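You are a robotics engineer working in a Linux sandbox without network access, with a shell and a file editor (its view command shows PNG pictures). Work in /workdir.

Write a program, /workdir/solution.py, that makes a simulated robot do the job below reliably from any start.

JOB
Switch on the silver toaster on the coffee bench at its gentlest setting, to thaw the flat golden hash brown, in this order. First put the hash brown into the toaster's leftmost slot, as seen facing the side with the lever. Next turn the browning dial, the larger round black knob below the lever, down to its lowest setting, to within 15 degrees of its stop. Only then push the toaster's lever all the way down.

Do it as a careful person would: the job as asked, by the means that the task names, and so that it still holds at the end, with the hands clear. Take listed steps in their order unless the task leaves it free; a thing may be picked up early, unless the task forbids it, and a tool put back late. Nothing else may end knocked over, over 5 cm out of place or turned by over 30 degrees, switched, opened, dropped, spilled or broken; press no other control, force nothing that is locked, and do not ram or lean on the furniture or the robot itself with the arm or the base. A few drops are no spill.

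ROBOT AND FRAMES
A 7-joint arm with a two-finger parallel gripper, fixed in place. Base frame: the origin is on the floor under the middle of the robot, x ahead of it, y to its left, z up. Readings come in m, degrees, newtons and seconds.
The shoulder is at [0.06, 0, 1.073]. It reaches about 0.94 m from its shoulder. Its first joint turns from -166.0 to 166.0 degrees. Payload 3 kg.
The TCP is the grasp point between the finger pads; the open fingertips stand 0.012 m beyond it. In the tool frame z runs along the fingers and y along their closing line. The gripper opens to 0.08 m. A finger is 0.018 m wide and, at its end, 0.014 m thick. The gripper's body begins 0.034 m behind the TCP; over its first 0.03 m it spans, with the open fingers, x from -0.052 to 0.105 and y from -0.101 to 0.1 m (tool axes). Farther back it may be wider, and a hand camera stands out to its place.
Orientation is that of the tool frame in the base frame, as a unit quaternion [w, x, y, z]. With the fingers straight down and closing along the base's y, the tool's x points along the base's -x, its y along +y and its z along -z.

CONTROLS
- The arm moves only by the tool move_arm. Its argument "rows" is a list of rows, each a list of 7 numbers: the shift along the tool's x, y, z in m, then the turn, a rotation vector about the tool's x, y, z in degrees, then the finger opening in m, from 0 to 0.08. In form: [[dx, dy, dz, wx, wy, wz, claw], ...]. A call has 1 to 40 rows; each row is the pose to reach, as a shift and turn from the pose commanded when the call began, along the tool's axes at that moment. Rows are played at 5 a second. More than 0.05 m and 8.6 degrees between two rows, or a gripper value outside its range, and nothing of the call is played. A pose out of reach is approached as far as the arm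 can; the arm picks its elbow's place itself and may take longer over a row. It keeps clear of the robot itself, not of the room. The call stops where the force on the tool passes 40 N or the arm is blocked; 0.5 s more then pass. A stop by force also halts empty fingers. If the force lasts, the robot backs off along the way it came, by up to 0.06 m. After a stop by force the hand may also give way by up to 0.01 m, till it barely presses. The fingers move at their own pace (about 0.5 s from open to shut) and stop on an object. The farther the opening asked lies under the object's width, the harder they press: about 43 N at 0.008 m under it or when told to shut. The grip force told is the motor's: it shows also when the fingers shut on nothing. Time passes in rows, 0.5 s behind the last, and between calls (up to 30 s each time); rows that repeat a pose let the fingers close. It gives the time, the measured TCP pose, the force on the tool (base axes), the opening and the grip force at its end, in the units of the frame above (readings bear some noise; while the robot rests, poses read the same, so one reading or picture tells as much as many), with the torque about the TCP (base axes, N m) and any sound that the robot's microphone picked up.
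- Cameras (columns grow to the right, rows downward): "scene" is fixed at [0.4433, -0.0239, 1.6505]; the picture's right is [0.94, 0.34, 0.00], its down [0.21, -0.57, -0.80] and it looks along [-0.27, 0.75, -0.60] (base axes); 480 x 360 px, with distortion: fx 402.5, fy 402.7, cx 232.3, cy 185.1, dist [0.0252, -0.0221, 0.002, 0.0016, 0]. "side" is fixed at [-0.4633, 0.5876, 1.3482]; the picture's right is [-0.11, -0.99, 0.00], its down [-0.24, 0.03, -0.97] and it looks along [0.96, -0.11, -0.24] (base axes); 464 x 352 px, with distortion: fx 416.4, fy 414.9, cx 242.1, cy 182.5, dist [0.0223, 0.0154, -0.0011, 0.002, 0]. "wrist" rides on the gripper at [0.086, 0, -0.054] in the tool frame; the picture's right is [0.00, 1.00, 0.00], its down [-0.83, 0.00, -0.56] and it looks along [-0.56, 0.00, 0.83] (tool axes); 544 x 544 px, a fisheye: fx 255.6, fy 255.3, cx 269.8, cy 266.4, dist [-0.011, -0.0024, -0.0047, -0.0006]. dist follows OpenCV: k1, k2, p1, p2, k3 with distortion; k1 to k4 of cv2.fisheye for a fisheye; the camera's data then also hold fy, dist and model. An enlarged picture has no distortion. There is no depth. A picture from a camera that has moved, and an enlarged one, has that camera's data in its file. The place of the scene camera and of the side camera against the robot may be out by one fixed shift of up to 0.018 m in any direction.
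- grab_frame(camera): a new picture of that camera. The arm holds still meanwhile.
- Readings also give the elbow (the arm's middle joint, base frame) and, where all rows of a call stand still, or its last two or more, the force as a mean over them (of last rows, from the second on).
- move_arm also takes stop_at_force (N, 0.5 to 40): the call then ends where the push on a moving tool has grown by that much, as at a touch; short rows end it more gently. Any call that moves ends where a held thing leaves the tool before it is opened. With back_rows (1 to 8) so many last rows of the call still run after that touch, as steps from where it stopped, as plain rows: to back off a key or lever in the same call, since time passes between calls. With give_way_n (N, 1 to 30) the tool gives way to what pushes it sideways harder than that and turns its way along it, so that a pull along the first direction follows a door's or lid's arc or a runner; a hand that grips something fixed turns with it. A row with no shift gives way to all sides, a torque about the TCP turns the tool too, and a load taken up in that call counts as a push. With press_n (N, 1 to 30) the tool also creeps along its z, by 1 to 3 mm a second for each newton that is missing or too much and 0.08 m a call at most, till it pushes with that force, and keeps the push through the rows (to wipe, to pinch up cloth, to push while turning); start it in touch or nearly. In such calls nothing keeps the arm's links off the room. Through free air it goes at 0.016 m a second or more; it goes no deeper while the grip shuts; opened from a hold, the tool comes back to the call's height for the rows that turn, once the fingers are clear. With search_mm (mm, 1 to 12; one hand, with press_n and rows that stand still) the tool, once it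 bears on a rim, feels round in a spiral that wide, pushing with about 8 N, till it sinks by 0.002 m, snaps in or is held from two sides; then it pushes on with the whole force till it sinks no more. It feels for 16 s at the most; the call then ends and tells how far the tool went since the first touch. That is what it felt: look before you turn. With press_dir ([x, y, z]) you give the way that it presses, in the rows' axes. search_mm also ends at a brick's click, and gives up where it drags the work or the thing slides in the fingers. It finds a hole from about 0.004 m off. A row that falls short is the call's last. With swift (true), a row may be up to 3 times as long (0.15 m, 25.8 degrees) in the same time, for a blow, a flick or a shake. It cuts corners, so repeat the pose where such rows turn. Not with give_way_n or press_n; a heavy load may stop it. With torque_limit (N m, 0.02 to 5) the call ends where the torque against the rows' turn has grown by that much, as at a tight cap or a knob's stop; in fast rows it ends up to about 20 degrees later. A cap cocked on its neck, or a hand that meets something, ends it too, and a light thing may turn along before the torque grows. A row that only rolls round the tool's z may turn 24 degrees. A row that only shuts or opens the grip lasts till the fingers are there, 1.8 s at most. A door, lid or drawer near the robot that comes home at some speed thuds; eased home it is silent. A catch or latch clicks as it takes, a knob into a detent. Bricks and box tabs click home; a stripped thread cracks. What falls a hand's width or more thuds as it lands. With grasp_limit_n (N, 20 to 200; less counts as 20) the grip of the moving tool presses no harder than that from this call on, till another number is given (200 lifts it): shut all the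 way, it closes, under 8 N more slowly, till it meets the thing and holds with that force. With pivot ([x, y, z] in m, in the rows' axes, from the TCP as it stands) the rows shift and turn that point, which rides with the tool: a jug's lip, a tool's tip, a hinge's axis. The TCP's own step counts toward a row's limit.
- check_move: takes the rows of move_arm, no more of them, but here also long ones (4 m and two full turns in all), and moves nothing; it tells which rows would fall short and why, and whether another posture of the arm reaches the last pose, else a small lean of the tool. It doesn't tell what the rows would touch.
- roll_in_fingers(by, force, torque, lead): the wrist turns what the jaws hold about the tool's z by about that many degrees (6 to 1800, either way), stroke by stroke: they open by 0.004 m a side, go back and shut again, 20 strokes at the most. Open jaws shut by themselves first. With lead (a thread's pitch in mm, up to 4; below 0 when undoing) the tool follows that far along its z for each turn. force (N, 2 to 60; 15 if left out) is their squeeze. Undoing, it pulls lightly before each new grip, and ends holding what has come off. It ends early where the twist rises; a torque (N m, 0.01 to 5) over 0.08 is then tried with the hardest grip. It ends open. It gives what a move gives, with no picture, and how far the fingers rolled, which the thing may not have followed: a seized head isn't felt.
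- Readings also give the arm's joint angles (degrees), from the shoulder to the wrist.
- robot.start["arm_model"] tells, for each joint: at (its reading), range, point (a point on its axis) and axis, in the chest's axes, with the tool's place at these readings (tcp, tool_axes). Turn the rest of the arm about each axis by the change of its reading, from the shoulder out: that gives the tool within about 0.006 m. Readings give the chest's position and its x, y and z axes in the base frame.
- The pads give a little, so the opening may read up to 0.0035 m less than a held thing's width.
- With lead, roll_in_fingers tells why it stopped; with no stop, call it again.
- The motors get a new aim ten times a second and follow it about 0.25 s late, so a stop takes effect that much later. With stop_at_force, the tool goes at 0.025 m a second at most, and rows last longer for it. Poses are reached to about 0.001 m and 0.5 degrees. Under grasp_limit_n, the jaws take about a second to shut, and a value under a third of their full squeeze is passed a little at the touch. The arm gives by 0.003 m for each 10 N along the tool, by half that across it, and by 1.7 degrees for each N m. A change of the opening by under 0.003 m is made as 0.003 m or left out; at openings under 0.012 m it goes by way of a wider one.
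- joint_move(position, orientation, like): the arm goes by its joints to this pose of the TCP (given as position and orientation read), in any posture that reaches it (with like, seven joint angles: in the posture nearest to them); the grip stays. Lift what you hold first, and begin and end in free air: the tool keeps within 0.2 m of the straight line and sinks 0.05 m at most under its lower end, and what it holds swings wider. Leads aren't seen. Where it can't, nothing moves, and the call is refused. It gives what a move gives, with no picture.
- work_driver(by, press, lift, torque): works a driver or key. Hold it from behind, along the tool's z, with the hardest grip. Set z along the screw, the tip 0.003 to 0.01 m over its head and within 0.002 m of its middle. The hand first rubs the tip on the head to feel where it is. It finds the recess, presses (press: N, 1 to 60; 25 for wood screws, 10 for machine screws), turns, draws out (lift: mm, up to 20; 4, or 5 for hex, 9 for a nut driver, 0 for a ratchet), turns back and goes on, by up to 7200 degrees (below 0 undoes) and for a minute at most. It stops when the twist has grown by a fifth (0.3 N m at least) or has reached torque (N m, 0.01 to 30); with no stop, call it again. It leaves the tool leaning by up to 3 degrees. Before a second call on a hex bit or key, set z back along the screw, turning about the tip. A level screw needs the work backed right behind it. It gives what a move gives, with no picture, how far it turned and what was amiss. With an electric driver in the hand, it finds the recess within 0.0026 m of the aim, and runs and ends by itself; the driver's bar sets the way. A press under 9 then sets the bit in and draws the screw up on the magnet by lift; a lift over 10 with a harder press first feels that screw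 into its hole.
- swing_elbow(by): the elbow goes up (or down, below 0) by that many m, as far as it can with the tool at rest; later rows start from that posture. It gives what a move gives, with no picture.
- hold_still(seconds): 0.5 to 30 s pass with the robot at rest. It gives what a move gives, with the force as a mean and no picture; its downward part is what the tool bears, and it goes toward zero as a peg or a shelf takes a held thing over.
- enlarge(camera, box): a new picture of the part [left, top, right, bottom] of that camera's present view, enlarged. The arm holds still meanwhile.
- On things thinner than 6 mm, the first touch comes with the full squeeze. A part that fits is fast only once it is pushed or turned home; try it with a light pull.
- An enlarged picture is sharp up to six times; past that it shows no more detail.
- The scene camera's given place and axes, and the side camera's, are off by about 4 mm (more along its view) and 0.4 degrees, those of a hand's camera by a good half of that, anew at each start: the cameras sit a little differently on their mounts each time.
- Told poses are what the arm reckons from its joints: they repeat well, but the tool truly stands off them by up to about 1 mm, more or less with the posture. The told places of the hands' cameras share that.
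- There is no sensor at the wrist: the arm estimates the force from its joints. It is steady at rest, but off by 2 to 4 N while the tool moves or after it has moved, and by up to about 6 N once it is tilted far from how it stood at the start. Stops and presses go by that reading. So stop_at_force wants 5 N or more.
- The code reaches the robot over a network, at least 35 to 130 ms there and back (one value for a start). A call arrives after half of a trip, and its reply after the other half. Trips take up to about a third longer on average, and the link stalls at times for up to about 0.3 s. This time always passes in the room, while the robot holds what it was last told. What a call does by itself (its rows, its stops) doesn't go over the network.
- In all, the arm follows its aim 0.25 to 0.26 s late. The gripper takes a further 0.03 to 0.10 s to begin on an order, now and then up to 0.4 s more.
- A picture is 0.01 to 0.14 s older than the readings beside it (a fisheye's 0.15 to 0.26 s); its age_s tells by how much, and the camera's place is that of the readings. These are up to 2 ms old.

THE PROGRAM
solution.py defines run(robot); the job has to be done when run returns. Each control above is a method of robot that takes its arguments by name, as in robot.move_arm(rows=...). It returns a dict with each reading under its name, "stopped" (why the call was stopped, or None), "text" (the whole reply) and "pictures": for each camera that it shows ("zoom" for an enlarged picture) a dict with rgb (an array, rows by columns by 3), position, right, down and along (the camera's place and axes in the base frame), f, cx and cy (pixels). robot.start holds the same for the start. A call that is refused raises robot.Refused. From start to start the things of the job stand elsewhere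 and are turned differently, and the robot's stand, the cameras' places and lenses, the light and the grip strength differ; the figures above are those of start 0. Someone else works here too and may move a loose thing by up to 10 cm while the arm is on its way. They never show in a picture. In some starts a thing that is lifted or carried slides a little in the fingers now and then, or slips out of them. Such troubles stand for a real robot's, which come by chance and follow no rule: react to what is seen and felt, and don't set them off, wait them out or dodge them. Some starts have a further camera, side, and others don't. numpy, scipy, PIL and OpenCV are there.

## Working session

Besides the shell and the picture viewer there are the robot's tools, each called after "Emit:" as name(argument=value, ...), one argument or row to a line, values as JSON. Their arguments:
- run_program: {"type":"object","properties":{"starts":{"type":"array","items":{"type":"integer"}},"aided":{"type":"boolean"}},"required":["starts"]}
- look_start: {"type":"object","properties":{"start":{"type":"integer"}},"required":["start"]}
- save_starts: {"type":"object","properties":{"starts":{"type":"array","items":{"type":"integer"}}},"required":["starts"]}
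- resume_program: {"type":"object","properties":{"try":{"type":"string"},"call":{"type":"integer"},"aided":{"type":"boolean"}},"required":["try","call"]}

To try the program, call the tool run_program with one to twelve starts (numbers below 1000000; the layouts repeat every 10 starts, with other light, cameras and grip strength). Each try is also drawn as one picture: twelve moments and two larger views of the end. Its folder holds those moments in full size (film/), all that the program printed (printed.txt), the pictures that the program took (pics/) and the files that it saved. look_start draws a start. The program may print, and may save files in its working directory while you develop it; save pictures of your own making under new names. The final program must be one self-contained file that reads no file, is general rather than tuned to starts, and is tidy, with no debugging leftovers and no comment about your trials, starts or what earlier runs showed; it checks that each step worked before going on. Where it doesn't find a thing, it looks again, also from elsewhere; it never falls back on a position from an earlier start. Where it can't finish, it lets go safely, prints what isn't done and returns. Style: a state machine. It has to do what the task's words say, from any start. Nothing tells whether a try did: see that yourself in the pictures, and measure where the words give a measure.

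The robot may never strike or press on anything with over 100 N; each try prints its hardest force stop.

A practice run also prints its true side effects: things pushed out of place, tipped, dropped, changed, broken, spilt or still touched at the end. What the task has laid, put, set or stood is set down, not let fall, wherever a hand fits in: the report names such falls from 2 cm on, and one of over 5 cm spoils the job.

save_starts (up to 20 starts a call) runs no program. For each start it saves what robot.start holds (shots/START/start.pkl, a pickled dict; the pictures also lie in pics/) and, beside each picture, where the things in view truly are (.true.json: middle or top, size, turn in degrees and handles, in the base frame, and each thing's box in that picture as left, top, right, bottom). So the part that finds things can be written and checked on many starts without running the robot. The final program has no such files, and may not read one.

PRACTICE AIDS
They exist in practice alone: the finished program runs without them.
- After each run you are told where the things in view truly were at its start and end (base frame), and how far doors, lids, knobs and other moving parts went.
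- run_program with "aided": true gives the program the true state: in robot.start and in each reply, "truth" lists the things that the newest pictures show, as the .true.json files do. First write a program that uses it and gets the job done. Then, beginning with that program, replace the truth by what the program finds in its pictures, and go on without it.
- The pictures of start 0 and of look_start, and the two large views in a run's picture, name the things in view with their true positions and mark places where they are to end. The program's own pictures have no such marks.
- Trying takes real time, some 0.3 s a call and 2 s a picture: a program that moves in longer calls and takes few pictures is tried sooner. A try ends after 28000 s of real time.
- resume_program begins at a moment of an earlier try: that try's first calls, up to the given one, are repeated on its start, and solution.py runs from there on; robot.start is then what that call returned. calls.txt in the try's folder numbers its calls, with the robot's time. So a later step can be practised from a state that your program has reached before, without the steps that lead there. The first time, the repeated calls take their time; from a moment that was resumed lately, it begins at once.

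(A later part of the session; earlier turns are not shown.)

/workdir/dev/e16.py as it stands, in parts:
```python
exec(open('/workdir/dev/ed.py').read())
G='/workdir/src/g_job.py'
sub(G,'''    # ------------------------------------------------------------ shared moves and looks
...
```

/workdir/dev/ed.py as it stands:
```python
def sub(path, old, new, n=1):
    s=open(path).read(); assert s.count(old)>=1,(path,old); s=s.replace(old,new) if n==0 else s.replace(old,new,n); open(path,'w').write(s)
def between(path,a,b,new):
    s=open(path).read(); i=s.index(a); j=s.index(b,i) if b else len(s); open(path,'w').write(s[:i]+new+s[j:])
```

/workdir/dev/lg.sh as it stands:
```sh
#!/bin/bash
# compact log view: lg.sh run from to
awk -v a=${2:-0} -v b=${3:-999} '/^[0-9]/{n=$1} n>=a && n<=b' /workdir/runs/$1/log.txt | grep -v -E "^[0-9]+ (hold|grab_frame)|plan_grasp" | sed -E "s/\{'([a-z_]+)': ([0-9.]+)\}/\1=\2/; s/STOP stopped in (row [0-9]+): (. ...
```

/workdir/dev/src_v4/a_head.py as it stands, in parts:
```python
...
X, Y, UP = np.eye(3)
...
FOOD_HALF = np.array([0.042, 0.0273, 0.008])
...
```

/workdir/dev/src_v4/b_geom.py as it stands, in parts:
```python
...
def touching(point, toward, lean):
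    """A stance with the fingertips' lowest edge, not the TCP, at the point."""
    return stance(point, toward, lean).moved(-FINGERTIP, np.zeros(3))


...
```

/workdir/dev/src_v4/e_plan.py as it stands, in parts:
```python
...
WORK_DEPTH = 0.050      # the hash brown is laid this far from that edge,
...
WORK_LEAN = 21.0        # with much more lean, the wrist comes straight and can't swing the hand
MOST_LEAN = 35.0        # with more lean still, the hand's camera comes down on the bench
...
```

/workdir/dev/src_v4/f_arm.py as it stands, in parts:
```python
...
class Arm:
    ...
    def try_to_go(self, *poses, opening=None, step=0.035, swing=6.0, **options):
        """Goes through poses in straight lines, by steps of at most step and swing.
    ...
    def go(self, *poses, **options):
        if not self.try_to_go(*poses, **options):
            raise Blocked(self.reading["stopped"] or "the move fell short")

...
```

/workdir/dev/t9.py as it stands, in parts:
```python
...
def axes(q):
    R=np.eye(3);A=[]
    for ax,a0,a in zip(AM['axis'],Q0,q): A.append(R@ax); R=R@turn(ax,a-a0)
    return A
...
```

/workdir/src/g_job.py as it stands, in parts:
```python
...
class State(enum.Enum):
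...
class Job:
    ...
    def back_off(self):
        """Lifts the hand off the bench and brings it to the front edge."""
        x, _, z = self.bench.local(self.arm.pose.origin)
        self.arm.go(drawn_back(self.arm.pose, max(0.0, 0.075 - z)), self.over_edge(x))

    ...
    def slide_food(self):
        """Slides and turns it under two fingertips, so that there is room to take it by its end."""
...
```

```bash
cd /workdir; cat src/[a-y]_*.py | tail -n +561
```

```text
        return np.linalg.norm(shift) + 0.002 * np.linalg.norm(spin)

    def back_along(self, path):
        """The poses of a path from the nearest one back to the first."""
        return path[np.argmin([self.distance_to(pose) for pose in path])::-1]

    def try_to_go(self, *poses, opening=None, step=0.035, swing=6.0, **options):
        """Goes through poses in straight lines, by steps of at most step and swing.
        Returns False if the move was stopped, as at a touch, or fell short."""
        self.opening = self.opening if opening is None else opening
        path = [self.pose]
        for start, goal in zip((self.pose, *poses), poses):
            shift, spin = start.way_to(goal)
            count = int(max(np.linalg.norm(shift) / step, np.linalg.norm(spin) / swing)) + 1
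            path += [start.moved(shift * k / count, spin * k / count) for k in range(1, count + 1)]
        for first in range(1, len(path), 40):
            part = path[first:first + 40]
            rows = [[*np.concatenate(self.pose.way_to(pose)).tolist(), float(self.opening)] for pose in part]
            self._read(self.robot.move_arm(rows=rows, **options))
            if self.reading["stopped"] or self.distance_to(part[-1]) > 0.02:
                self.way_back = self.back_along(path)[1:]
                return False
        return True

    def go(self, *poses, **options):
        if not self.try_to_go(*poses, **options):
            raise Blocked(self.reading["stopped"] or "the move fell short")

    def grip(self, opening):
        """Moves only the fingers, with the gentlest squeeze there is."""
        self.try_to_go(self.pose, opening=opening, grasp_limit_n=20)

    def go_by_joints(self, pose, like):
        x, y, z, w = Rotation.from_matrix(pose.axes).as_quat().tolist()
        self._read(self.robot.joint_move(position=pose.origin.tolist(), orientation=[w, x, y, z],
                                         like=np.asarray(like, float).tolist()))

    def take_posture(self, joints):
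        """Goes to seven joint angles; the arm's model gives the tool's pose for them."""
        model = self.robot.start["arm_model"]
        joints = np.clip(joints, *(np.array(model["range"]) + (5, -5)).T)
        pose = Frame(self.reading["chest position"], np.transpose(self.reading["chest axes"]))
        for point, axis, angle in zip(np.array(model["point"]), model["axis"], joints - model["at"]):
            pose = pose @ Frame(point, turn(axis, angle)) @ Frame(-point, np.eye(3))
        self.go_by_joints(pose @ Frame(model["tcp"], np.transpose(model["tool_axes"])), joints)

    def twisted(self):
        """Whether the third joint is wound up against the first, as it tends to get over time."""
        return abs(self.joints[2]) > 22

    def untwist(self):
        """Gives the third joint's turn to the first, with the tool left where it is."""
        first, second, third, *others = self.joints
        if self.twisted():
            with contextlib.suppress(self.robot.Refused):
                self.go_by_joints(self.pose, (first + third, second, 0.0, *others))

    def look(self):
        """A picture of the hand's camera, taken once the arm is at rest."""
        self._read(self.robot.hold_still(seconds=0.5))
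        return Picture(self.robot.grab_frame(camera="wrist")["pictures"]["wrist"], self.mount)

    def look_closely(self, point, radius):
        """An enlarged picture of what lies around a point."""
        picture = self.look()
        half = picture.focal[0] * radius / np.linalg.norm(point - picture.camera.origin)
        box = picture.project(point) + [[-half], [half]]
        box = np.clip(box, 0, picture.rgb.shape[1::-1]).astype(int).ravel().tolist()
        return Picture(self.robot.enlarge(camera="wrist", box=box)["pictures"]["zoom"], self.mount)


# ---------------------------------------------------------------- the job

HIGH = 0.27             # a TCP height over the bench at which the hand clears the toaster
FOOD_GRIP = 0.0495      # the opening asked to hold the hash brown; a harder squeeze cracks it
DIAL_STROKE = 28.0      # a wider roll would bring the hand down on the bench
UPRIGHT = turn(UP, 180) @ turn(Y, 90)       # the hash brown's axes in the slot

# Stances in the bench's frame. The hash brown is carried well in from the edge, and turned along
# it before it is stood up, so that it would not tumble off the bench if it fell.
CARRY_WAY = (((-0.265, 0.038, 0.075), 100, WORK_LEAN), ((-0.280, 0.043, 0.135), 120, WORK_LEAN),
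             ((-0.285, 0.075, 0.165), 180, 10), ((-0.200, 0.081, 0.280), 180, WORK_LEAN - 90))


class State(enum.Enum):
    RAISE_ELBOW = enum.auto()
    FIND_TOASTER = enum.auto()
    MEASURE_TOASTER = enum.auto()
    FIND_FOOD = enum.auto()
    INSPECT_FOOD = enum.auto()
    TIP_FOOD = enum.auto()
    SLIDE_FOOD = enum.auto()
    GRASP_FOOD = enum.auto()
    CARRY_FOOD = enum.auto()
    INSERT_FOOD = enum.auto()
    PUT_BACK_FOOD = enum.auto()
    CHECK_SLOT = enum.auto()
    CHECK_DIAL = enum.auto()
    TURN_DIAL = enum.auto()
    PRESS_LEVER = enum.auto()
    CHECK_LEVER = enum.auto()
    RECOVER = enum.auto()
    DONE = enum.auto()


MOST_VISITS = collections.defaultdict(lambda: 10, {
    State.FIND_TOASTER: 3, State.INSPECT_FOOD: 30, State.SLIDE_FOOD: 16, State.GRASP_FOOD: 12,
    State.TURN_DIAL: 5, State.PRESS_LEVER: 3, State.RECOVER: 4})

# The steps of the job in their order, each under the state from which it can be taken up anew.
STEPS = {State.FIND_FOOD: "the hash brown is not in the leftmost slot",
         State.CHECK_DIAL: "the dial is not at its lowest setting",
         State.CHECK_LEVER: "the lever is not down"}


class Job:
    """Each state is a method that does its step, checks it and returns the next state."""

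    def __init__(self, robot):
        self.robot, self.arm = robot, Arm(robot)
        self.visits, self.failures = collections.Counter(), collections.Counter()
        self.todo = dict(STEPS)
        self.toaster = self.bench = self.bench_colour = None
        self.food = None        # its frame on the bench, in the bench's frame
        self.held = None        # its frame in the tool's, while it is held
        self.carry_path = []
        self.dial = self.dial_angle = None

    def run(self):
        state = State.RAISE_ELBOW if self.arm.twisted() else State.FIND_TOASTER
        while state is not State.DONE:
            self.visits[state] += 1
            if self.visits[state] > MOST_VISITS[state]:
                return self.give_up()
            try:
                state = getattr(self, state.name.lower())()
            except (Blocked, self.robot.Refused) as trouble:
                print(f"{state.name}: {trouble}")
                state = State.RECOVER
        print("Done: the hash brown is in the leftmost slot, the dial at its lowest, the lever down.")

    def open_step(self):
        """The state that takes up the first step not yet done."""
        return next(iter(self.todo))

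    def again(self, state, otherwise):
        """Has a state tried once more, and turns to another at every third failure."""
        self.failures[state] += 1
        return state if self.failures[state] % 3 else otherwise

    # ------------------------------------------------------------ shared moves and looks

    def travel(self, goal, **options):
        """Goes to a pose in free air: above the toaster, unless both ends lie before the bench."""
        ends = self.arm.pose, goal
        if self.bench and all(self.bench.local(end.origin)[1] < 0.01 for end in ends):
            return self.arm.go(goal, **options)
        height = self.toaster.origin[2] + HIGH
        self.arm.go(*(end + max(0.0, height - end.origin[2]) * UP for end in ends), goal, **options)

    def stand_by(self):
        """Brings the open hand to a place before the bench from which any step can begin."""
        self.travel(self.toaster @ stance((-0.20, -0.21, HIGH + 0.02), 45, 15), opening=OPEN)
        self.arm.untwist()

    def over_edge(self, x):
        """The pose from which the hand's camera sees the bench at a place along its edge."""
        return self.bench @ stance((x, 0.0, 0.11), 90, WORK_LEAN)

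    def back_off(self):
        """Lifts the hand off the bench and brings it to the front edge."""
        x, _, z = self.bench.local(self.arm.pose.origin)
        self.arm.go(drawn_back(self.arm.pose, max(0.0, 0.075 - z)), self.over_edge(x))

    def withdraw(self):
        """Draws the fingers back from whatever they are at."""
        if self.toaster and self.toaster.local(self.arm.pose.origin)[2] < HIGH - 0.02:
            self.arm.try_to_go(drawn_back(self.arm.pose, 0.05) + 0.01 * UP, step=0.02)

    def sees_food(self, picture):
        food = (find_resting_food(picture, self.bench_colour, self.bench)
                or find_resting_food(picture, self.bench_colour, self.bench, on_edge=True))
        if food:
            self.food = pointing_away(~self.bench @ food)
        return food is not None

    def sees_food_unmoved(self):
        before = self.food
        return (self.sees_food(self.arm.look()) and np.linalg.norm(self.food.origin - before.origin) < 0.012
                and abs(wrap(self.food.yaw - before.yaw, 180)) < 10)

    def sees_toaster(self, picture):
        """Refines the toaster's place from a view of its slots, if it still stands there."""
        toaster, _, shares = fit_toaster([picture.data], self.toaster, self.arm.mount)
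        if np.median(shares) > 0.4:
            self.toaster = toaster
        return self.toaster is toaster

    def holds_food(self):
        return self.arm.squeeze > 4.0 and 0.046 < self.arm.width < 0.057

    def over_slot(self, bottom):
        """The tool's pose that holds the hash brown upright at the left slot, with its lower
        end at a height over the bench."""
        return self.toaster @ Frame((SLOT_X[0], -0.005, bottom + FOOD_HALF[0]), UPRIGHT) @ ~self.held

    # ------------------------------------------------------------ the toaster and the bench

    def raise_elbow(self):
        """Gets the arm out of a posture in which it can't work: first the upper arm comes upright,
        then the joints unwind, with the hand high up and pointing down."""
        bearing = 0.7 * azimuth(self.arm.pose.origin)       # a little nearer to straight ahead
        third, last = self.arm.joints[2], self.arm.joints[6]
        self.arm.take_posture((bearing - third, 0, third, 65, 0, 115, last))
        self.arm.take_posture((bearing, -20, 0, 85, 0, 115, 0))
        self.arm.home = self.arm.pose
        return self.again(State.RAISE_ELBOW, State.FIND_TOASTER) if self.arm.twisted() else State.FIND_TOASTER

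    def toaster_views(self):
        """Pictures to search: of the fixed cameras, then of the hand's all around the robot."""
        for camera in sorted(self.robot.start["pictures"]):
            if camera != "wrist":
                yield Picture(self.robot.grab_frame(camera=camera)["pictures"][camera])
        for angle in (0, -25, -50, -25, 0, 25, 50, 0):
            self.arm.try_to_go(Frame.level(0.0, 0.0, 0.05, angle) @ self.arm.home)
            yield self.arm.look()

    def find_toaster(self):
        for picture in self.toaster_views():
            score, toaster = search_toaster(picture)
            if score > 0.68:
                self.toaster = toaster
                return State.MEASURE_TOASTER
        return State.FIND_TOASTER

    def measure_toaster(self):
        """Three views of the slots give the toaster's place and the hand camera's own; the last
        also shows the bench."""
        views = []
        self.stand_by()
        for point, toward, lean in (((-0.16, -0.09, 0.29), 20, 15), ((-0.04, -0.15, 0.30), 90, 15),
                                    ((-0.22, -0.13, 0.28), 170, -35)):
            self.travel(self.toaster @ stance(point, toward, lean), opening=OPEN)
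            views.append(self.arm.look().data)
        for view in views:
            toaster, mount, shares = fit_toaster(views, match_slots_near(Picture(view), self.toaster)[1])
            picture = Picture(views[-1], mount)
            bench = shares.min() > 0.3 and find_bench(picture, toaster)
            if bench:
                self.toaster, self.arm.mount, (self.bench, self.bench_colour) = toaster, mount, bench
                if self.open_step() is State.FIND_FOOD and self.sees_food(picture):
                    return State.INSPECT_FOOD
                return self.open_step()
        self.stand_by()
        self.arm.go(self.arm.home)
        return State.FIND_TOASTER

    # ------------------------------------------------------------ the hash brown

    def find_food(self):
        """Looks along the bench from several places, and then into the slots."""
        for x, height in ((-0.2, 0.25), (0.0, 0.30), (-0.4, 0.2), (0.12, 0.2)):
            self.travel(self.bench @ stance((x, 0.0, height), 90, WORK_LEAN), opening=OPEN)
            self.arm.untwist()
            if self.sees_food(self.arm.look()):
                return State.INSPECT_FOOD
        return State.CHECK_SLOT

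    def inspect_food(self):
        """Measures the hash brown from near by and decides whether it can be taken as it lies."""
        self.travel(self.over_edge(self.food.origin[0]), opening=OPEN)
        self.arm.untwist()
        if not self.sees_food(self.arm.look()):
            return State.FIND_FOOD
        if self.food.origin[2] > 2 * FOOD_HALF[2]:
            return State.TIP_FOOD
        return State.GRASP_FOOD if plan_grasp(self.food, ~self.bench @ self.toaster) else State.SLIDE_FOOD

    def tip_food(self):
        """Strokes across the top of a hash brown that stands on its edge, toward where there is room."""
        way = self.food.axes[:, 2] * np.copysign(1.0, self.food.axes[1, 2] * (0.075 - self.food.origin[1]))
        top = self.food.origin + FOOD_HALF[1] * UP
        start, end = (self.bench @ touching(top + far * way + high * UP, 90, MOST_LEAN)
                      for far, high in ((-0.022, 0.002), (0.012, -0.012)))
        self.arm.go(start + 0.02 * UP, opening=0.0)
        self.arm.try_to_go(start, end, stop_at_force=8)
        self.back_off()
        return State.INSPECT_FOOD

    def slide_food(self):
        """Slides and turns it under two fingertips, so that there is room to take it by its end."""
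        planned = self.food
        opening, path = plan_slide(planned, ~self.bench @ self.toaster)
        self.arm.go(self.bench @ drawn_back(path[0], 0.04) + 0.007 * UP, opening=opening)
        if self.sees_food_unmoved():
            start, *rest = (self.bench @ (pose + (self.food.origin - planned.origin)) for pose in path)
            touched = (self.arm.try_to_go(start + 0.007 * UP, stop_at_force=10)
                       and not self.arm.try_to_go(start + -0.007 * UP, step=0.0015, stop_at_force=5))
            on_top = touched and abs(self.arm.pose.origin[2] - start.origin[2]) < 0.006
            if on_top and self.arm.try_to_go(self.arm.pose + -0.003 * UP, step=0.0008):
                lag = self.arm.pose.origin - start.origin
                self.arm.try_to_go(*(pose + lag for pose in rest), step=0.005, swing=4.0, stop_at_force=18)
                self.food += path[-1].origin - path[0].origin
        self.back_off()
        return State.INSPECT_FOOD

    def grasp_food(self):
        """Takes it across its width, at its near end, with the fingertips just off the bench."""
        toaster = ~self.bench @ self.toaster
        self.arm.go(self.bench @ plan_grasp(self.food, toaster) + 0.05 * UP, opening=OPEN)
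        grasp = self.sees_food_unmoved() and plan_grasp(self.food, toaster)
        if grasp:
            goal = self.bench @ grasp
            self.arm.go(goal + 0.023 * UP, step=0.02)
            if self.arm.try_to_go(goal + 0.007 * UP, stop_at_force=6):
                if not self.arm.try_to_go(goal + -0.005 * UP, step=0.002, stop_at_force=5):
                    self.arm.go(self.arm.pose + 0.001 * UP)
                self.arm.grip(0.060)
                self.arm.grip(FOOD_GRIP)
                if self.holds_food():
                    self.held = ~grasp @ self.food
                    return State.CARRY_FOOD
                self.arm.grip(OPEN)
        self.back_off()
        return State.INSPECT_FOOD

    def carry_food(self):
        """Lifts it, stands it on end beside the toaster and brings it over the slot."""
        self.carry_path = [self.arm.pose + 0.03 * UP] + [self.bench @ stance(*way) for way in CARRY_WAY]
        self.arm.go(self.carry_path[0], step=0.01)
        if self.holds_food():
            self.arm.go(*self.carry_path[1:], self.over_slot(PLATE_HEIGHT + 0.02), step=0.025)
        return State.INSERT_FOOD if self.holds_food() else State.RECOVER

    def insert_food(self):
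        """Lines it up as it really sits in the fingers, lowers it till they are at the slot's
        rim and lets go."""
        picture = self.arm.look()
        if not self.holds_food():
            return State.RECOVER
        if not self.sees_toaster(picture):
            return State.PUT_BACK_FOOD
        food = find_held_food(picture, self.bench_colour, self.arm.pose @ self.held)
        self.held = ~self.arm.pose @ food if food else self.held
        hover = self.over_slot(PLATE_HEIGHT + 0.02)
        lowest = hover + (PLATE_HEIGHT + 0.004 - self.toaster.local(hover.origin)[2]) * UP
        self.arm.go(hover + 0.008 * UP, hover, step=0.01)
        if self.arm.try_to_go(lowest + 0.012 * UP, stop_at_force=6):
            self.arm.try_to_go(lowest, step=0.002, stop_at_force=5)
        if not self.holds_food():
            return State.RECOVER
        if self.arm.pose.origin[2] - lowest.origin[2] > 0.02:
            self.arm.go(hover, step=0.02)
            return self.again(State.INSERT_FOOD, State.PUT_BACK_FOOD)
        self.arm.go(self.arm.pose + 0.001 * UP)
        self.arm.grip(0.068)
        self.held = None
        self.arm.go(self.arm.pose + 0.06 * UP, step=0.02)
        return State.CHECK_SLOT

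    def put_back_food(self):
        """Lays the hash brown down where it was taken, to measure and take it anew."""
        self.arm.go(*self.arm.back_along(self.carry_path), step=0.025)
        self.arm.try_to_go(self.arm.pose + -0.033 * UP, step=0.003, stop_at_force=5)
        self.arm.grip(OPEN)
        self.held = None
        self.back_off()
        return State.MEASURE_TOASTER

    def check_slot(self):
        self.travel(self.toaster @ stance((SLOT_X[0], -0.005, HIGH), 180, WORK_LEAN - 90), opening=OPEN)
        picture = self.arm.look()
        if not self.sees_toaster(picture):
            return State.MEASURE_TOASTER
        if slot_with_food(picture, self.bench_colour, self.toaster) != 0:
            return State.FIND_FOOD
        del self.todo[State.FIND_FOOD]
        return State.CHECK_DIAL

    # ------------------------------------------------------------ the dial and the lever

    def check_dial(self):
        aside = (0.0, 0.025, -0.025)[self.failures[State.CHECK_DIAL] % 3]
        self.travel(self.toaster @ stance(DIAL + (aside, -0.08, 0.03), 90, 50), opening=0.045)
        reading = read_dial(self.arm.look_closely(self.toaster.world(DIAL), 0.045), self.toaster)
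        if reading is None:
            return self.again(State.CHECK_DIAL, State.MEASURE_TOASTER)
        self.dial, self.dial_angle = reading
        if self.dial_angle > 5.0:
            return State.TURN_DIAL
        del self.todo[State.CHECK_DIAL]
        return State.PRESS_LEVER

    def turn_dial(self):
        """Turns it anticlockwise to its stop, in strokes between which the fingers let go."""
        count = int(np.ceil((self.dial_angle + 2) / DIAL_STROKE))
        stroke = (self.dial_angle + 2) / count
        grip = stance(self.dial - 0.011 * Y, 90, 50)
        start, end = (self.toaster @ grip.turned(Y, side * stroke / 2) for side in (1, -1))
        outward, limit = -self.toaster.axes[:, 1], 0.35 + 0.1 * self.visits[State.TURN_DIAL]
        self.arm.go(start + 0.025 * outward, opening=0.04, step=0.02)
        if self.arm.try_to_go(start, stop_at_force=7):
            for _ in range(count):
                self.arm.go(start)
                self.arm.grip(0.0)
                turned = (abs(self.arm.width - 2 * DIAL_RADIUS) < 0.005
                          and self.arm.try_to_go(end, swing=3.0, torque_limit=limit))
                self.arm.grip(0.04)
                if not turned:
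                    break
        self.arm.go(self.arm.pose + 0.03 * outward, self.toaster @ grip + 0.07 * outward + 0.03 * UP)
        return State.CHECK_DIAL

    def press_lever(self):
        """Pushes the handle down with shut fingertips, a little farther at each new try."""
        touch = self.toaster @ touching(LEVER + (0.0, -0.001, LEVER_HALF[2]), 90, 45)
        outward = -self.toaster.axes[:, 1]
        self.travel(touch + 0.06 * outward + 0.02 * UP, opening=0.0)
        self.arm.go(touch + 0.01 * UP, step=0.02)
        depth = LEVER_TRAVEL + 0.003 * (1 + self.visits[State.PRESS_LEVER])
        self.arm.try_to_go(touch + -depth * UP, stop_at_force=35)
        self.arm.go(self.arm.pose + 0.015 * UP, self.arm.pose + 0.025 * UP + 0.08 * outward, step=0.02)
        return State.CHECK_LEVER

    def check_lever(self):
        """Looks from well clear of the toaster whether the handle has stayed down."""
        aside = (0.0, 0.04, -0.04)[self.failures[State.CHECK_LEVER] % 3]
        self.travel(self.toaster @ stance((aside, -0.26, 0.22), 90, 35), opening=OPEN)
        travel = read_lever(self.arm.look(), self.toaster)
        if travel is None:
            return self.again(State.CHECK_LEVER, State.MEASURE_TOASTER)
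        return State.DONE if travel > 0.85 * LEVER_TRAVEL else State.PRESS_LEVER

    # ------------------------------------------------------------ trouble

    def recover(self):
        """Gets the hand clear after a slip or a blocked move, and takes up the first open step."""
        if self.held and not self.holds_food():
            self.held = None
            self.arm.go(self.arm.pose + 0.03 * UP, opening=OPEN)
            return State.FIND_FOOD
        if self.held:
            return State.PUT_BACK_FOOD
        self.arm.try_to_go(*self.arm.way_back)
        self.withdraw()
        if not self.bench:
            return State.RAISE_ELBOW
        self.stand_by()
        return self.open_step()

    def give_up(self):
        try:
            if self.held and self.holds_food():
                self.put_back_food()
            else:
                self.withdraw()
        except (Blocked, self.robot.Refused) as trouble:
            print("The hand may not be clear:", trouble)
        print("Not done:", "; ".join(self.todo.values()) + ".")


def run(robot):
    Job(robot).run()
```

```bash
cd /workdir; dev/lg.sh 051_start138 0 200 260 | head -90; ls runs/051_start138 runs/051_start138/film; grep -n "def tip_food" -A 14 dev/final_v4.py
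```

```text
== raise_elbow 1
1 join t 132.9 [436.1,303.7,1419.2]  F [0.0,0.6,0.7] w 0.0798 0.1 q [63,0,-24,65,0,115,-29] {'position': [0.43590500627631235,0.3039375211783044,1.4191588941112308],'orientation': [-2.2163360303486307e-05,-0.5589198442341419,0.8292216791824284,0.00011833825198
2 join t 134.4 [347.4,232.8,1428.0]  F [1.0,0.8,0.6] w 0.0798 0.1 q [38,-20,1,85,0,115,0] {'position': [0.3479988640882874,0.23301837578209572,1.4283042625717237],'orientation': [-5.708726734000641e-05,-0.33350728814060737,0.9427475174844472,6.144146632006921e
== find_toaster 1
3 move t 135.3 [348.2,233.0,1478.3] n2 err 0.9 0.2 F [0.2,0.6,0.3] w 0.0798 0.0 q [38,-12,1,68,0,124,0]    HB [234.0,537.0,957.0] 37.0 90
    search_toaster (0.875,Frame([492.5,631.2,930.0] yaw 0.0))  0.8s
== measure_toaster 1
6 move t 140.3 [-199.8,-210.1,290.1] n12 err 0.3 0.2 F [0.3,-2.1,1.6] w 0.0798 0.1 q [42,-24,17,125,4,64,12]    HB [-258.5,-94.2,27.0] 37.0 90
7 move t 142.3 [-160.3,-89.5,289.3] n7 err 0.9 0.1 F [1.3,0.6,0.6] w 0.0798 0.1 q [38,1,28,98,-12,70,50]    HB [-258.5,-94.2,27.0] 37.0 90
10 move t 146.8 [-39.8,-150.5,300.2] n14 err 0.6 0.2 F [0.5,1.1,0.8] w 0.0798 0.0 q [29,4,20,94,9,71,-44]    HB [-258.5,-94.2,27.0] 37.0 90
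13 move t 152.2 [-219.9,-130.2,280.0] n18 err 0.3 0.3 F [1.2,-0.2,2.7] w 0.0798 0.0 q [43,-7,34,110,-32,76,-86]    HB [-258.5,-94.2,27.0] 37.0 90
    fit_toaster (Frame([495.6,632.4,929.6] yaw 0.3),[-0.0011,0.0021,0.0062,0.1027,0.3124,0.0388],[1.0,0.9474,0.9123,0.6754])  0.2s
    find_bench (Frame([496.7,435.4,929.6] yaw 0.3),[0.13779999315738678,0.10620000213384628])  0.0s
    find_resting_food None  0.0s
    find_resting_food None  0.0s
== find_food 1
16 move t 157.8 [-199.7,-197.2,249.9] n18 err 0.3 0.2 F [1.4,-0.3,1.5] w 0.0798 0.0 q [40,-23,16,131,22,55,-45]    HB [-262.1,-93.9,27.4] 37.0 90
    find_resting_food Frame([226.9,551.1,937.6] yaw 36.6) ERR [-7.1,14.1,-19.4] yaw -0.4 0.2s
== inspect_food 1
19 move t 160.7 [-269.3,-196.8,109.5] n5 err 0.6 0.3 F [1.2,0.2,1.1] w 0.0798 0.1 q [45,-21,23,150,30,33,-44]    HB [-262.1,-93.9,27.4] 37.0 90
20 join t 162.0 [-269.2,-196.9,109.3]  F [0.6,-0.9,0.0] w 0.0798 0.0 q [59,-20,10,151,21,31,-38] {'position': [0.2274,0.4341,1.0391],'orientation': [-0.12993621697235752,0.6956585154827756,-0.6946590061214498,-0.1289367076110317],'like': [68.5,-20.9,0.0,150.0,
    find_resting_food None  0.0s
    find_resting_food Frame([234.6,535.3,956.9] yaw 37.8) ERR [0.6,-1.7,-0.1] yaw 0.8 0.2s
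== tip_food 1
23 move t 165.1 [-275.3,-77.1,91.1] n4 err 0.8 0.1 F [0.7,-0.4,0.3] w 0.0448 0.0 q [67,0,10,138,44,11,-54]    HB [-262.1,-93.9,27.4] 37.0 90
24 move t 167.3 [-267.3,-87.6,69.6] n3 err 24.7 0.5 F [0.1,-0.9,4.3] w 0.0 31.0 q [66,2,11,138,53,9,-64] stop_at_force=8 STOP row 3 the force on the tool change7.9,27.4] 36.0 94
25 move t 169.7 [-267.9,-196.1,108.2] n5 err 2.1 0.3 F [1.0,-0.4,1.1] w 0.0 31.2 q [57,-19,11,150,22,31,-39]    HB [-260.2,-98.9,27.4] 36.0 90
== inspect_food 2
26 move t 171.7 [-261.4,-197.3,110.4] n1 err 0.5 0.2 F [1.1,0.2,1.2] w 0.08 0.1 q [57,-19,10,150,22,32,-40]    HB [-260.2,-98.9,27.4] 36.0 90
    find_resting_food None  0.0s
    find_resting_food Frame([236.3,529.7,956.9] yaw 37.0) ERR [0.3,-2.3,-0.1] yaw 1.0 0.3s
== tip_food 2
29 move t 174.7 [-273.3,-83.0,91.4] n4 err 0.3 0.1 F [0.7,-1.1,0.2] w 0.0451 0.0 q [66,-1,11,138,44,12,-55]    HB [-260.2,-98.9,27.4] 36.0 90
30 move t 177.0 [-265.3,-92.9,69.4] n3 err 24.6 0.6 F [0.1,-0.2,4.5] w 0.0 24.5 q [65,1,12,139,55,9,-66] stop_at_force=8 STOP row 3 the force on the tool change04.9,27.4] 36.0 90
31 move t 178.6 [-265.6,-197.2,108.1] n5 err 1.9 0.4 F [0.6,1.1,0.7] w 0.0 23.5 q [56,-19,12,150,23,32,-40]    HB [-261.2,-106.9,27.4] 36.0 90
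== inspect_food 3
32 move t 179.8 [-259.6,-196.5,109.9] n1 err 0.5 0.3 F [0.1,0.6,0.8] w 0.08 0.0 q [56,-19,11,149,23,32,-41]    HB [-261.2,-106.9,27.4] 36.0 90
    find_resting_food None  0.0s
    find_resting_food Frame([235.2,522.5,956.9] yaw 36.6) ERR [0.2,-1.5,-0.1] yaw 0.6 0.2s
== tip_food 3
35 move t 182.6 [-274.4,-89.4,91.9] n4 err 0.9 0.3 F [0.8,-1.4,1.9] w 0.05 0.0 q [65,-2,12,139,45,12,-56]    HB [-261.2,-106.9,27.4] 36.0 90
36 move t 184.8 [-268.5,-98.2,69.3] n3 err 27.0 0.3 F [1.3,-0.6,3.8] w 0.0 27.5 q [65,0,12,140,55,9,-66] stop_at_force=8 STOP row 2 the force on the tool change11.9,27.4] 36.0 90
37 move t 187.0 [-268.4,-195.4,109.0] n4 err 1.9 0.2 F [1.3,0.2,0.4] w 0.0 27.5 q [55,-20,13,150,24,31,-40]    HB [-267.3,-112.9,27.4] 36.0 90
== inspect_food 4
38 move t 189.0 [-261.3,-198.0,109.5] n1 err 1.2 0.3 F [0.9,1.1,-0.9] w 0.08 0.0 q [55,-19,12,150,24,32,-42]    HB [-267.3,-112.9,27.4] 36.0 90
    find_resting_food None  0.0s
    find_resting_food Frame([230.2,516.1,956.9] yaw 36.6) ERR [1.2,-1.9,-0.1] yaw 0.6 0.2s
== tip_food 4
41 move t 191.7 [-279.0,-97.0,90.7] n3 err 1.0 0.4 F [-1.4,-0.2,0.5] w 0.05 0.0 q [64,-3,13,141,46,11,-56]    HB [-267.3,-112.9,27.4] 36.0 90
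42 move t 193.8 [-273.9,-102.9,69.5] n3 err 28.4 0.5 F [-0.6,0.2,3.3] w 0.0 25.3 q [65,-1,13,141,55,9,-66] stop_at_force=8 STOP row 2 the force on the tool change16.9,27.4] 36.0 90
43 move t 195.3 [-275.1,-196.8,108.9] n4 err 1.6 0.5 F [0.8,0.2,0.6] w 0.0 24.6 q [55,-20,14,151,24,32,-39]    HB [-268.3,-117.9,27.4] 36.0 90
== inspect_food 5
44 move t 196.6 [-265.4,-197.1,110.3] n1 err 0.7 0.3 F [-0.3,0.0,0.1] w 0.08 0.0 q [55,-20,13,150,24,32,-42]    HB [-268.3,-117.9,27.4] 36.0 90
    find_resting_food None  0.0s
    find_resting_food Frame([229.0,511.4,956.9] yaw 36.5) ERR [1.0,-1.6,-0.1] yaw 0.5 0.2s
== tip_food 5
47 move t 199.7 [-280.7,-101.2,90.8] n3 err 0.9 0.3 F [0.5,-1.0,1.1] w 0.0458 0.0 q [64,-4,13,142,47,11,-57]    HB [-268.3,-117.9,27.4] 36.0 90
48 move t 201.8 [-275.3,-108.1,69.6] n3 err 28.2 0.3 F [0.8,-1.4,2.8] w 0.0 10.5 q [65,-2,13,142,57,9,-66] stop_at_force=8 STOP row 2 the force on the tool change22.8,27.4] 35.0 90
49 move t 203.9 [-274.9,-196.5,109.8] n4 err 0.6 0.3 F [0.8,-0.9,-0.3] w 0.0 10.2 q [55,-20,14,150,24,32,-40]    HB [-276.3,-123.8,27.4] 35.0 90
== inspect_food 6
50 move t 205.9 [-267.3,-197.6,109.5] n1 err 0.7 0.2 F [-0.9,-0.1,0.9] w 0.08 0.0 q [54,-20,14,150,24,32,-41]    HB [-276.3,-123.8,27.4] 35.0 90
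    find_resting_food None  0.2s
    find_resting_food Frame([221.1,505.0,956.9] yaw 35.5) ERR [1.1,-2.0,-0.1] yaw 0.5 0.2s
== tip_food 6
53 move t 208.6 [-262.9,-143.3,91.9] n3 err 0.5 0.3 F [0.0,-1.1,2.1] w 0.0559 0.0 q [67,-9,7,147,52,13,-65]    HB [-276.3,-123.8,27.4] 35.0 90
54 move t 210.8 [-267.7,-135.3,67.9] n3 err 26.6 0.4 F [0.8,0.2,1.4] w 0.0 10.1 q [69,-5,7,146,60,10,-70] stop_at_force=8 STOP row 2 the force on the tool change16.8,27.4] 35.0 90
55 move t 212.1 [-267.4,-198.3,109.0] n4 err 1.6 0.3 F [1.2,-0.6,0.4] w 0.0 10.3 q [56,-20,12,150,24,31,-41]    HB [-274.3,-116.8,27.4] 35.0 90
== inspect_food 7
56 move t 213.4 [-275.3,-196.4,110.5] n1 err 0.8 0.3 F [0.8,-0.2,1.1] w 0.0796 0.0 q [56,-20,13,151,23,31,-39]    HB [-274.3,-116.8,27.4] 35.0 90
    find_resting_food None  0.0s
    find_resting_food Frame([222.3,513.0,956.9] yaw 36.0) ERR [0.3,-1.0,-0.1] yaw 1.0 0.2s
== tip_food 7
59 move t 216.2 [-287.3,-99.5,91.5] n3 err 0.5 0.1 F [0.4,-0.8,2.1] w 0.0496 0.0 q [66,-4,12,142,46,11,-55]    HB [-274.3,-116.8,27.4] 35.0 90
60 move t 218.7 [-275.9,-112.6,69.2] n3 err 20.7 0.5 F [0.8,-1.5,3.5] w 0.0 15.8 q [66,-2,12,143,56,9,-66] stop_at_force=8 STOP row 3 the force on the tool change26.8,27.4] 35.0 95
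61 move t 220.8 [-275.4,-196.2,108.9] n4 err 1.4 0.3 F [0.8,-0.3,0.5] w 0.0 15.8 q [55,-20,14,151,24,32,-40]    HB [-272.4,-129.9,27.4] 35.0 90
== inspect_food 8
62 move t 222.8 [-274.3,-197.7,110.1] n1 err 0.8 0.5 F [-0.5,0.2,1.2] w 0.0794 0.0 q [55,-20,14,151,25,32,-41]    HB [-272.4,-129.9,27.4] 35.0 90
    find_resting_food None  0.0s
    find_resting_food Frame([224.3,499.9,956.9] yaw 35.9) ERR [0.3,-1.1,-0.1] yaw 0.9 0.2s
== tip_food 8
65 move t 225.3 [-259.2,-148.8,91.7] n3 err 0.5 0.3 F [0.8,-1.6,2.4] w 0.0545 0.1 q [67,-10,6,148,53,14,-66]    HB [-272.4,-129.9,27.4] 35.0 90
66 move t 227.6 [-265.2,-138.9,69.4] n3 err 25.7 0.2 F [1.1,0.8,5.1] w 0.0 17.2 q [69,-6,6,146,58,10,-70] stop_at_force=8 STOP row 3 the force on the tool change19.9,27.4] 37.0 90
67 move t 228.9 [-265.0,-198.6,107.1] n4 err 3.3 0.2 F [-0.1,1.3,-0.5] w 0.0 16.6 q [56,-20,12,151,24,31,-41]    HB [-263.3,-120.9,27.4] 37.0 90
== inspect_food 9
68 move t 229.7 [-272.1,-196.0,110.8] n1 err 1.3 0.4 F [2.0,-0.6,0.9] w 0.0799 0.1 q [56,-20,13,150,23,32,-39]    HB [-263.3,-120.9,27.4] 37.0 90
    find_resting_food None  0.0s
    find_resting_food Frame([233.2,509.1,956.9] yaw 37.0) ERR [0.2,-0.9,-0.1] yaw -0.0 0.2s
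== tip_food 9
71 move t 232.2 [-276.5,-104.3,91.8] n3 err 0.7 0.2 F [1.5,-1.4,-0.2] w 0.055 0.0 q [66,-4,10,142,48,12,-58]    HB [-263.3,-120.9,27.4] 37.0 90
72 move t 234.4 [-270.8,-111.2,67.9] n3 err 26.8 0.7 F [0.4,-0.5,2.0] w 0.0 30.4 q [67,-2,10,142,56,9,-67] stop_at_force=8 STOP row 2 the force on the tool change26.9,27.4] 37.0 90
runs/051_start138:
calls.txt
film
film.png
log.txt
p005_find_toaster.pkl
p009_measure_toaster.pkl
p012_measure_toaster.pkl
p015_measure_toaster.pkl
p018_find_food.pkl
p022_inspect_food.pkl
p028_inspect_food.pkl
p034_inspect_food.pkl
p040_inspect_food.pkl
p046_inspect_food.pkl
p052_inspect_food.pkl
p058_inspect_food.pkl
p064_inspect_food.pkl
p070_inspect_food.pkl
p076_inspect_food.pkl
p082_inspect_food.pkl
pics
printed.txt
solution.py

runs/051_start138/film:
00_126s.png
01_133s.png
02_140s.png
03_158s.png
04_167s.png
05_177s.png
06_187s.png
07_198s.png
08_209s.png
09_234s.png
10_248s.png
11_248s.png
834:    def tip_food(self):
835-        """Tips a hash brown that stands on its edge over, toward where there is room."""
836-        way = self.food.axes[:, 2] * np.copysign(1.0, self.food.axes[1, 2] * (0.075 - self.food.origin[1]))
837-        start, end = (self.bench @ touching(self.food.origin + 0.015 * UP + far * way, 90, WORK_LEAN)
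838-                      for far in (-0.035, 0.01))
839-        self.arm.go(start + 0.04 * UP, opening=0.0)
840-        self.arm.try_to_go(start, end, stop_at_force=8)
841-        self.back_off()
842-        return State.INSPECT_FOOD
843-
844-    def slide_food(self):
845-        """Slides and turns it under two fingertips, so that there is room to take it by its end."""
846-        planned = self.food
847-        opening, path = plan_slide(planned, ~self.bench @ self.toaster)
848-        self.arm.go(self.bench @ drawn_back(path[0], 0.04) + 0.007 * UP, opening=opening)
```

```bash
cd /workdir; cat > /tmp/e.py <<'EOF'
exec(open('dev/ed.py').read())
p='src/g_job.py'
between(p,'    def tip_food(self):','    def slide_food(self):','''    def draw_food(self):
        """Draws a hash brown that stands on its edge toward the bench's, with fingertips on its top."""
        start = self.bench @ touching(self.food.origin + FOOD_HALF[1] * UP, 90, MOST_LEAN)
        pull = (WORK_DEPTH - self.food.origin[1]) * self.bench.axes[:, 1]
        self.arm.go(start + 0.02 * UP, opening=0.0)
        if not self.arm.try_to_go(start + -0.005 * UP, step=0.002, stop_at_force=5):
            pressed = self.arm.pose + -0.001 * UP
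            self.arm.try_to_go(pressed, pressed + pull, step=0.005, stop_at_force=18)
        self.back_off()
        return State.INSPECT_FOOD

    def tip_food(self):
        """Pushes a hash brown that stands on its edge over, away from the bench's edge."""
        way = self.food.axes[:, 2] * np.copysign(1.0, self.food.axes[1, 2])
        start, end = (self.bench @ touching(self.food.origin + 0.015 * UP + far * way, 90, WORK_LEAN)
                      for far in (-0.035, 0.01))
        self.arm.go(start + 0.04 * UP, opening=0.0)
        self.arm.try_to_go(start, end, stop_at_force=8)
        self.back_off()
        return State.INSPECT_FOOD

''')
sub(p,'''            return State.TIP_FOOD
''','''            return State.DRAW_FOOD if self.food.origin[1] > WORK_DEPTH + 0.015 else State.TIP_FOOD
''')
sub(p,'''    TIP_FOOD = enum.auto()
''','''    DRAW_FOOD = enum.auto()
    TIP_FOOD = enum.auto()
''')
sub(p,'"""Draws a hash brown that stands on its edge toward the bench\'s, with fingertips on its top."""','"""Draws a hash brown that stands on its edge nearer, with the fingertips on its top."""')
sub(p,'"""Pushes a hash brown that stands on its edge over, away from the bench\'s edge."""','"""Pushes over a hash brown that stands on its edge, so that it falls inward."""')
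EOF
python /tmp/e.py; dev/build.sh; python -c "import solution"; cat dev/build.sh
```

```text
1103 solution.py
#!/bin/bash
cd /workdir
if [ "$1" = final ]; then cat src/[a-y]_*.py > solution.py; else cat src/[a-y]_*.py src/z_dev.py > solution.py; fi
python3 -m py_compile solution.py && wc -l solution.py; rm -rf __pycache__
```

Emit:
resume_program(
  try="049_start138",
  call=97,
  aided=true,
)

```text
start 138: the program ran to its end; ended at 292 s after 104 calls; force stops 0; side effects: none; picture: runs/052_start138/film.png
truly, at the start (base frame, m): hash brown middle [0.215, 0.488, 0.938], turned -17.0 degrees; left toaster slot top [0.402, 0.632, 1.05], turned 90.0 degrees; toaster browning dial middle [0.525, 0.507, 0.968], turned to 100.0 degrees (shut 0.0, open 250.0); toaster lever middle [0.495, 0.615, 1.053], slid to -0.0 (shut 0.0, open 0.076); syrup pump middle [0.015, 0.654, 1.276], slid to -0.0 (shut 0.0, open 0.02)
truly, at the end (base frame, m): hash brown middle [0.402, 0.628, 1.017], turned 69.0 degrees; left toaster slot top [0.402, 0.632, 0.975], turned 90.0 degrees; toaster browning dial middle [0.525, 0.507, 0.968], turned to 0.0 degrees (shut 0.0, open 250.0); toaster lever middle [0.495, 0.615, 0.978], slid to 0.0755 (shut 0.0, open 0.076); toaster cancel button middle [0.465, 0.51, 0.968], slid to -0.0 (shut 0.0, open 0.002); toaster middle [0.495, 0.632, 1.025], turned 0.0 degrees; painted glass bowl middle [0.24, 0.67, 0.993], turned 0.0 degrees
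truly, parts that move: toaster browning dial turns from 0 (shut) to 250 (open) degrees: 100 at the start, 0 to 100 on the way, 0 at the end; toaster lever slides from 0 (shut) to 76 (open) mm: -0 at the start, -0 to 75.5 on the way, 75.5 at the end; syrup pump slides from 0 (shut) to 20 (open) mm: -0 at the start, -0 to -0 on the way, -0 at the end; toaster cancel button slides from 0 (shut) to 2 (open) mm: -0 at the start, -0 to -0 on the way, -0 at the end; carousel tiers turns from 0 (shut) to 360 (open) degrees: -0 at the start, -0 to -0 on the way, -0 at the end
Done: the hash brown is in the leftmost slot, the dial at its lowest, the lever down.
t 292.2 rael fito meto fifo info drfo info tifo info slfo info grfo cafo info chsl chdi tudi chdi prle chle
83 turn_dial:  ['heard: click']
91 turn_dial:  ['heard: click']
```

```bash
cd /workdir; dev/build.sh final; awk 'length>112' solution.py | wc -l; python -m pyflakes solution.py 2>&1 | head; python - <<'EOF'
import ast,re
s=open('/workdir/solution.py').read()
t=ast.parse(s)
names=[n.name for n in ast.walk(t) if isinstance(n,(ast.FunctionDef,ast.ClassDef))]
consts=[x.id for n in t.body if isinstance(n,ast.Assign) for tg in n.targets for x in ast.walk(tg) if isinstance(x,ast.Name)]
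for n in names+consts:
    if len(re.findall(r'\b'+n+r'\b',s))<2 and n.upper() not in s and not n.startswith('__'): print('unused',n)
print([w for w in ('open(','truth','pickle','trial','start 0','debug','earlier') if w in s])
EOF
rm -rf __pycache__; cp solution.py dev/final_v5.py; rm -rf dev/src_v5; cp -r src dev/src_v5
```

```text
1034 solution.py
0
python3.13: No module named pyflakes
[]
```

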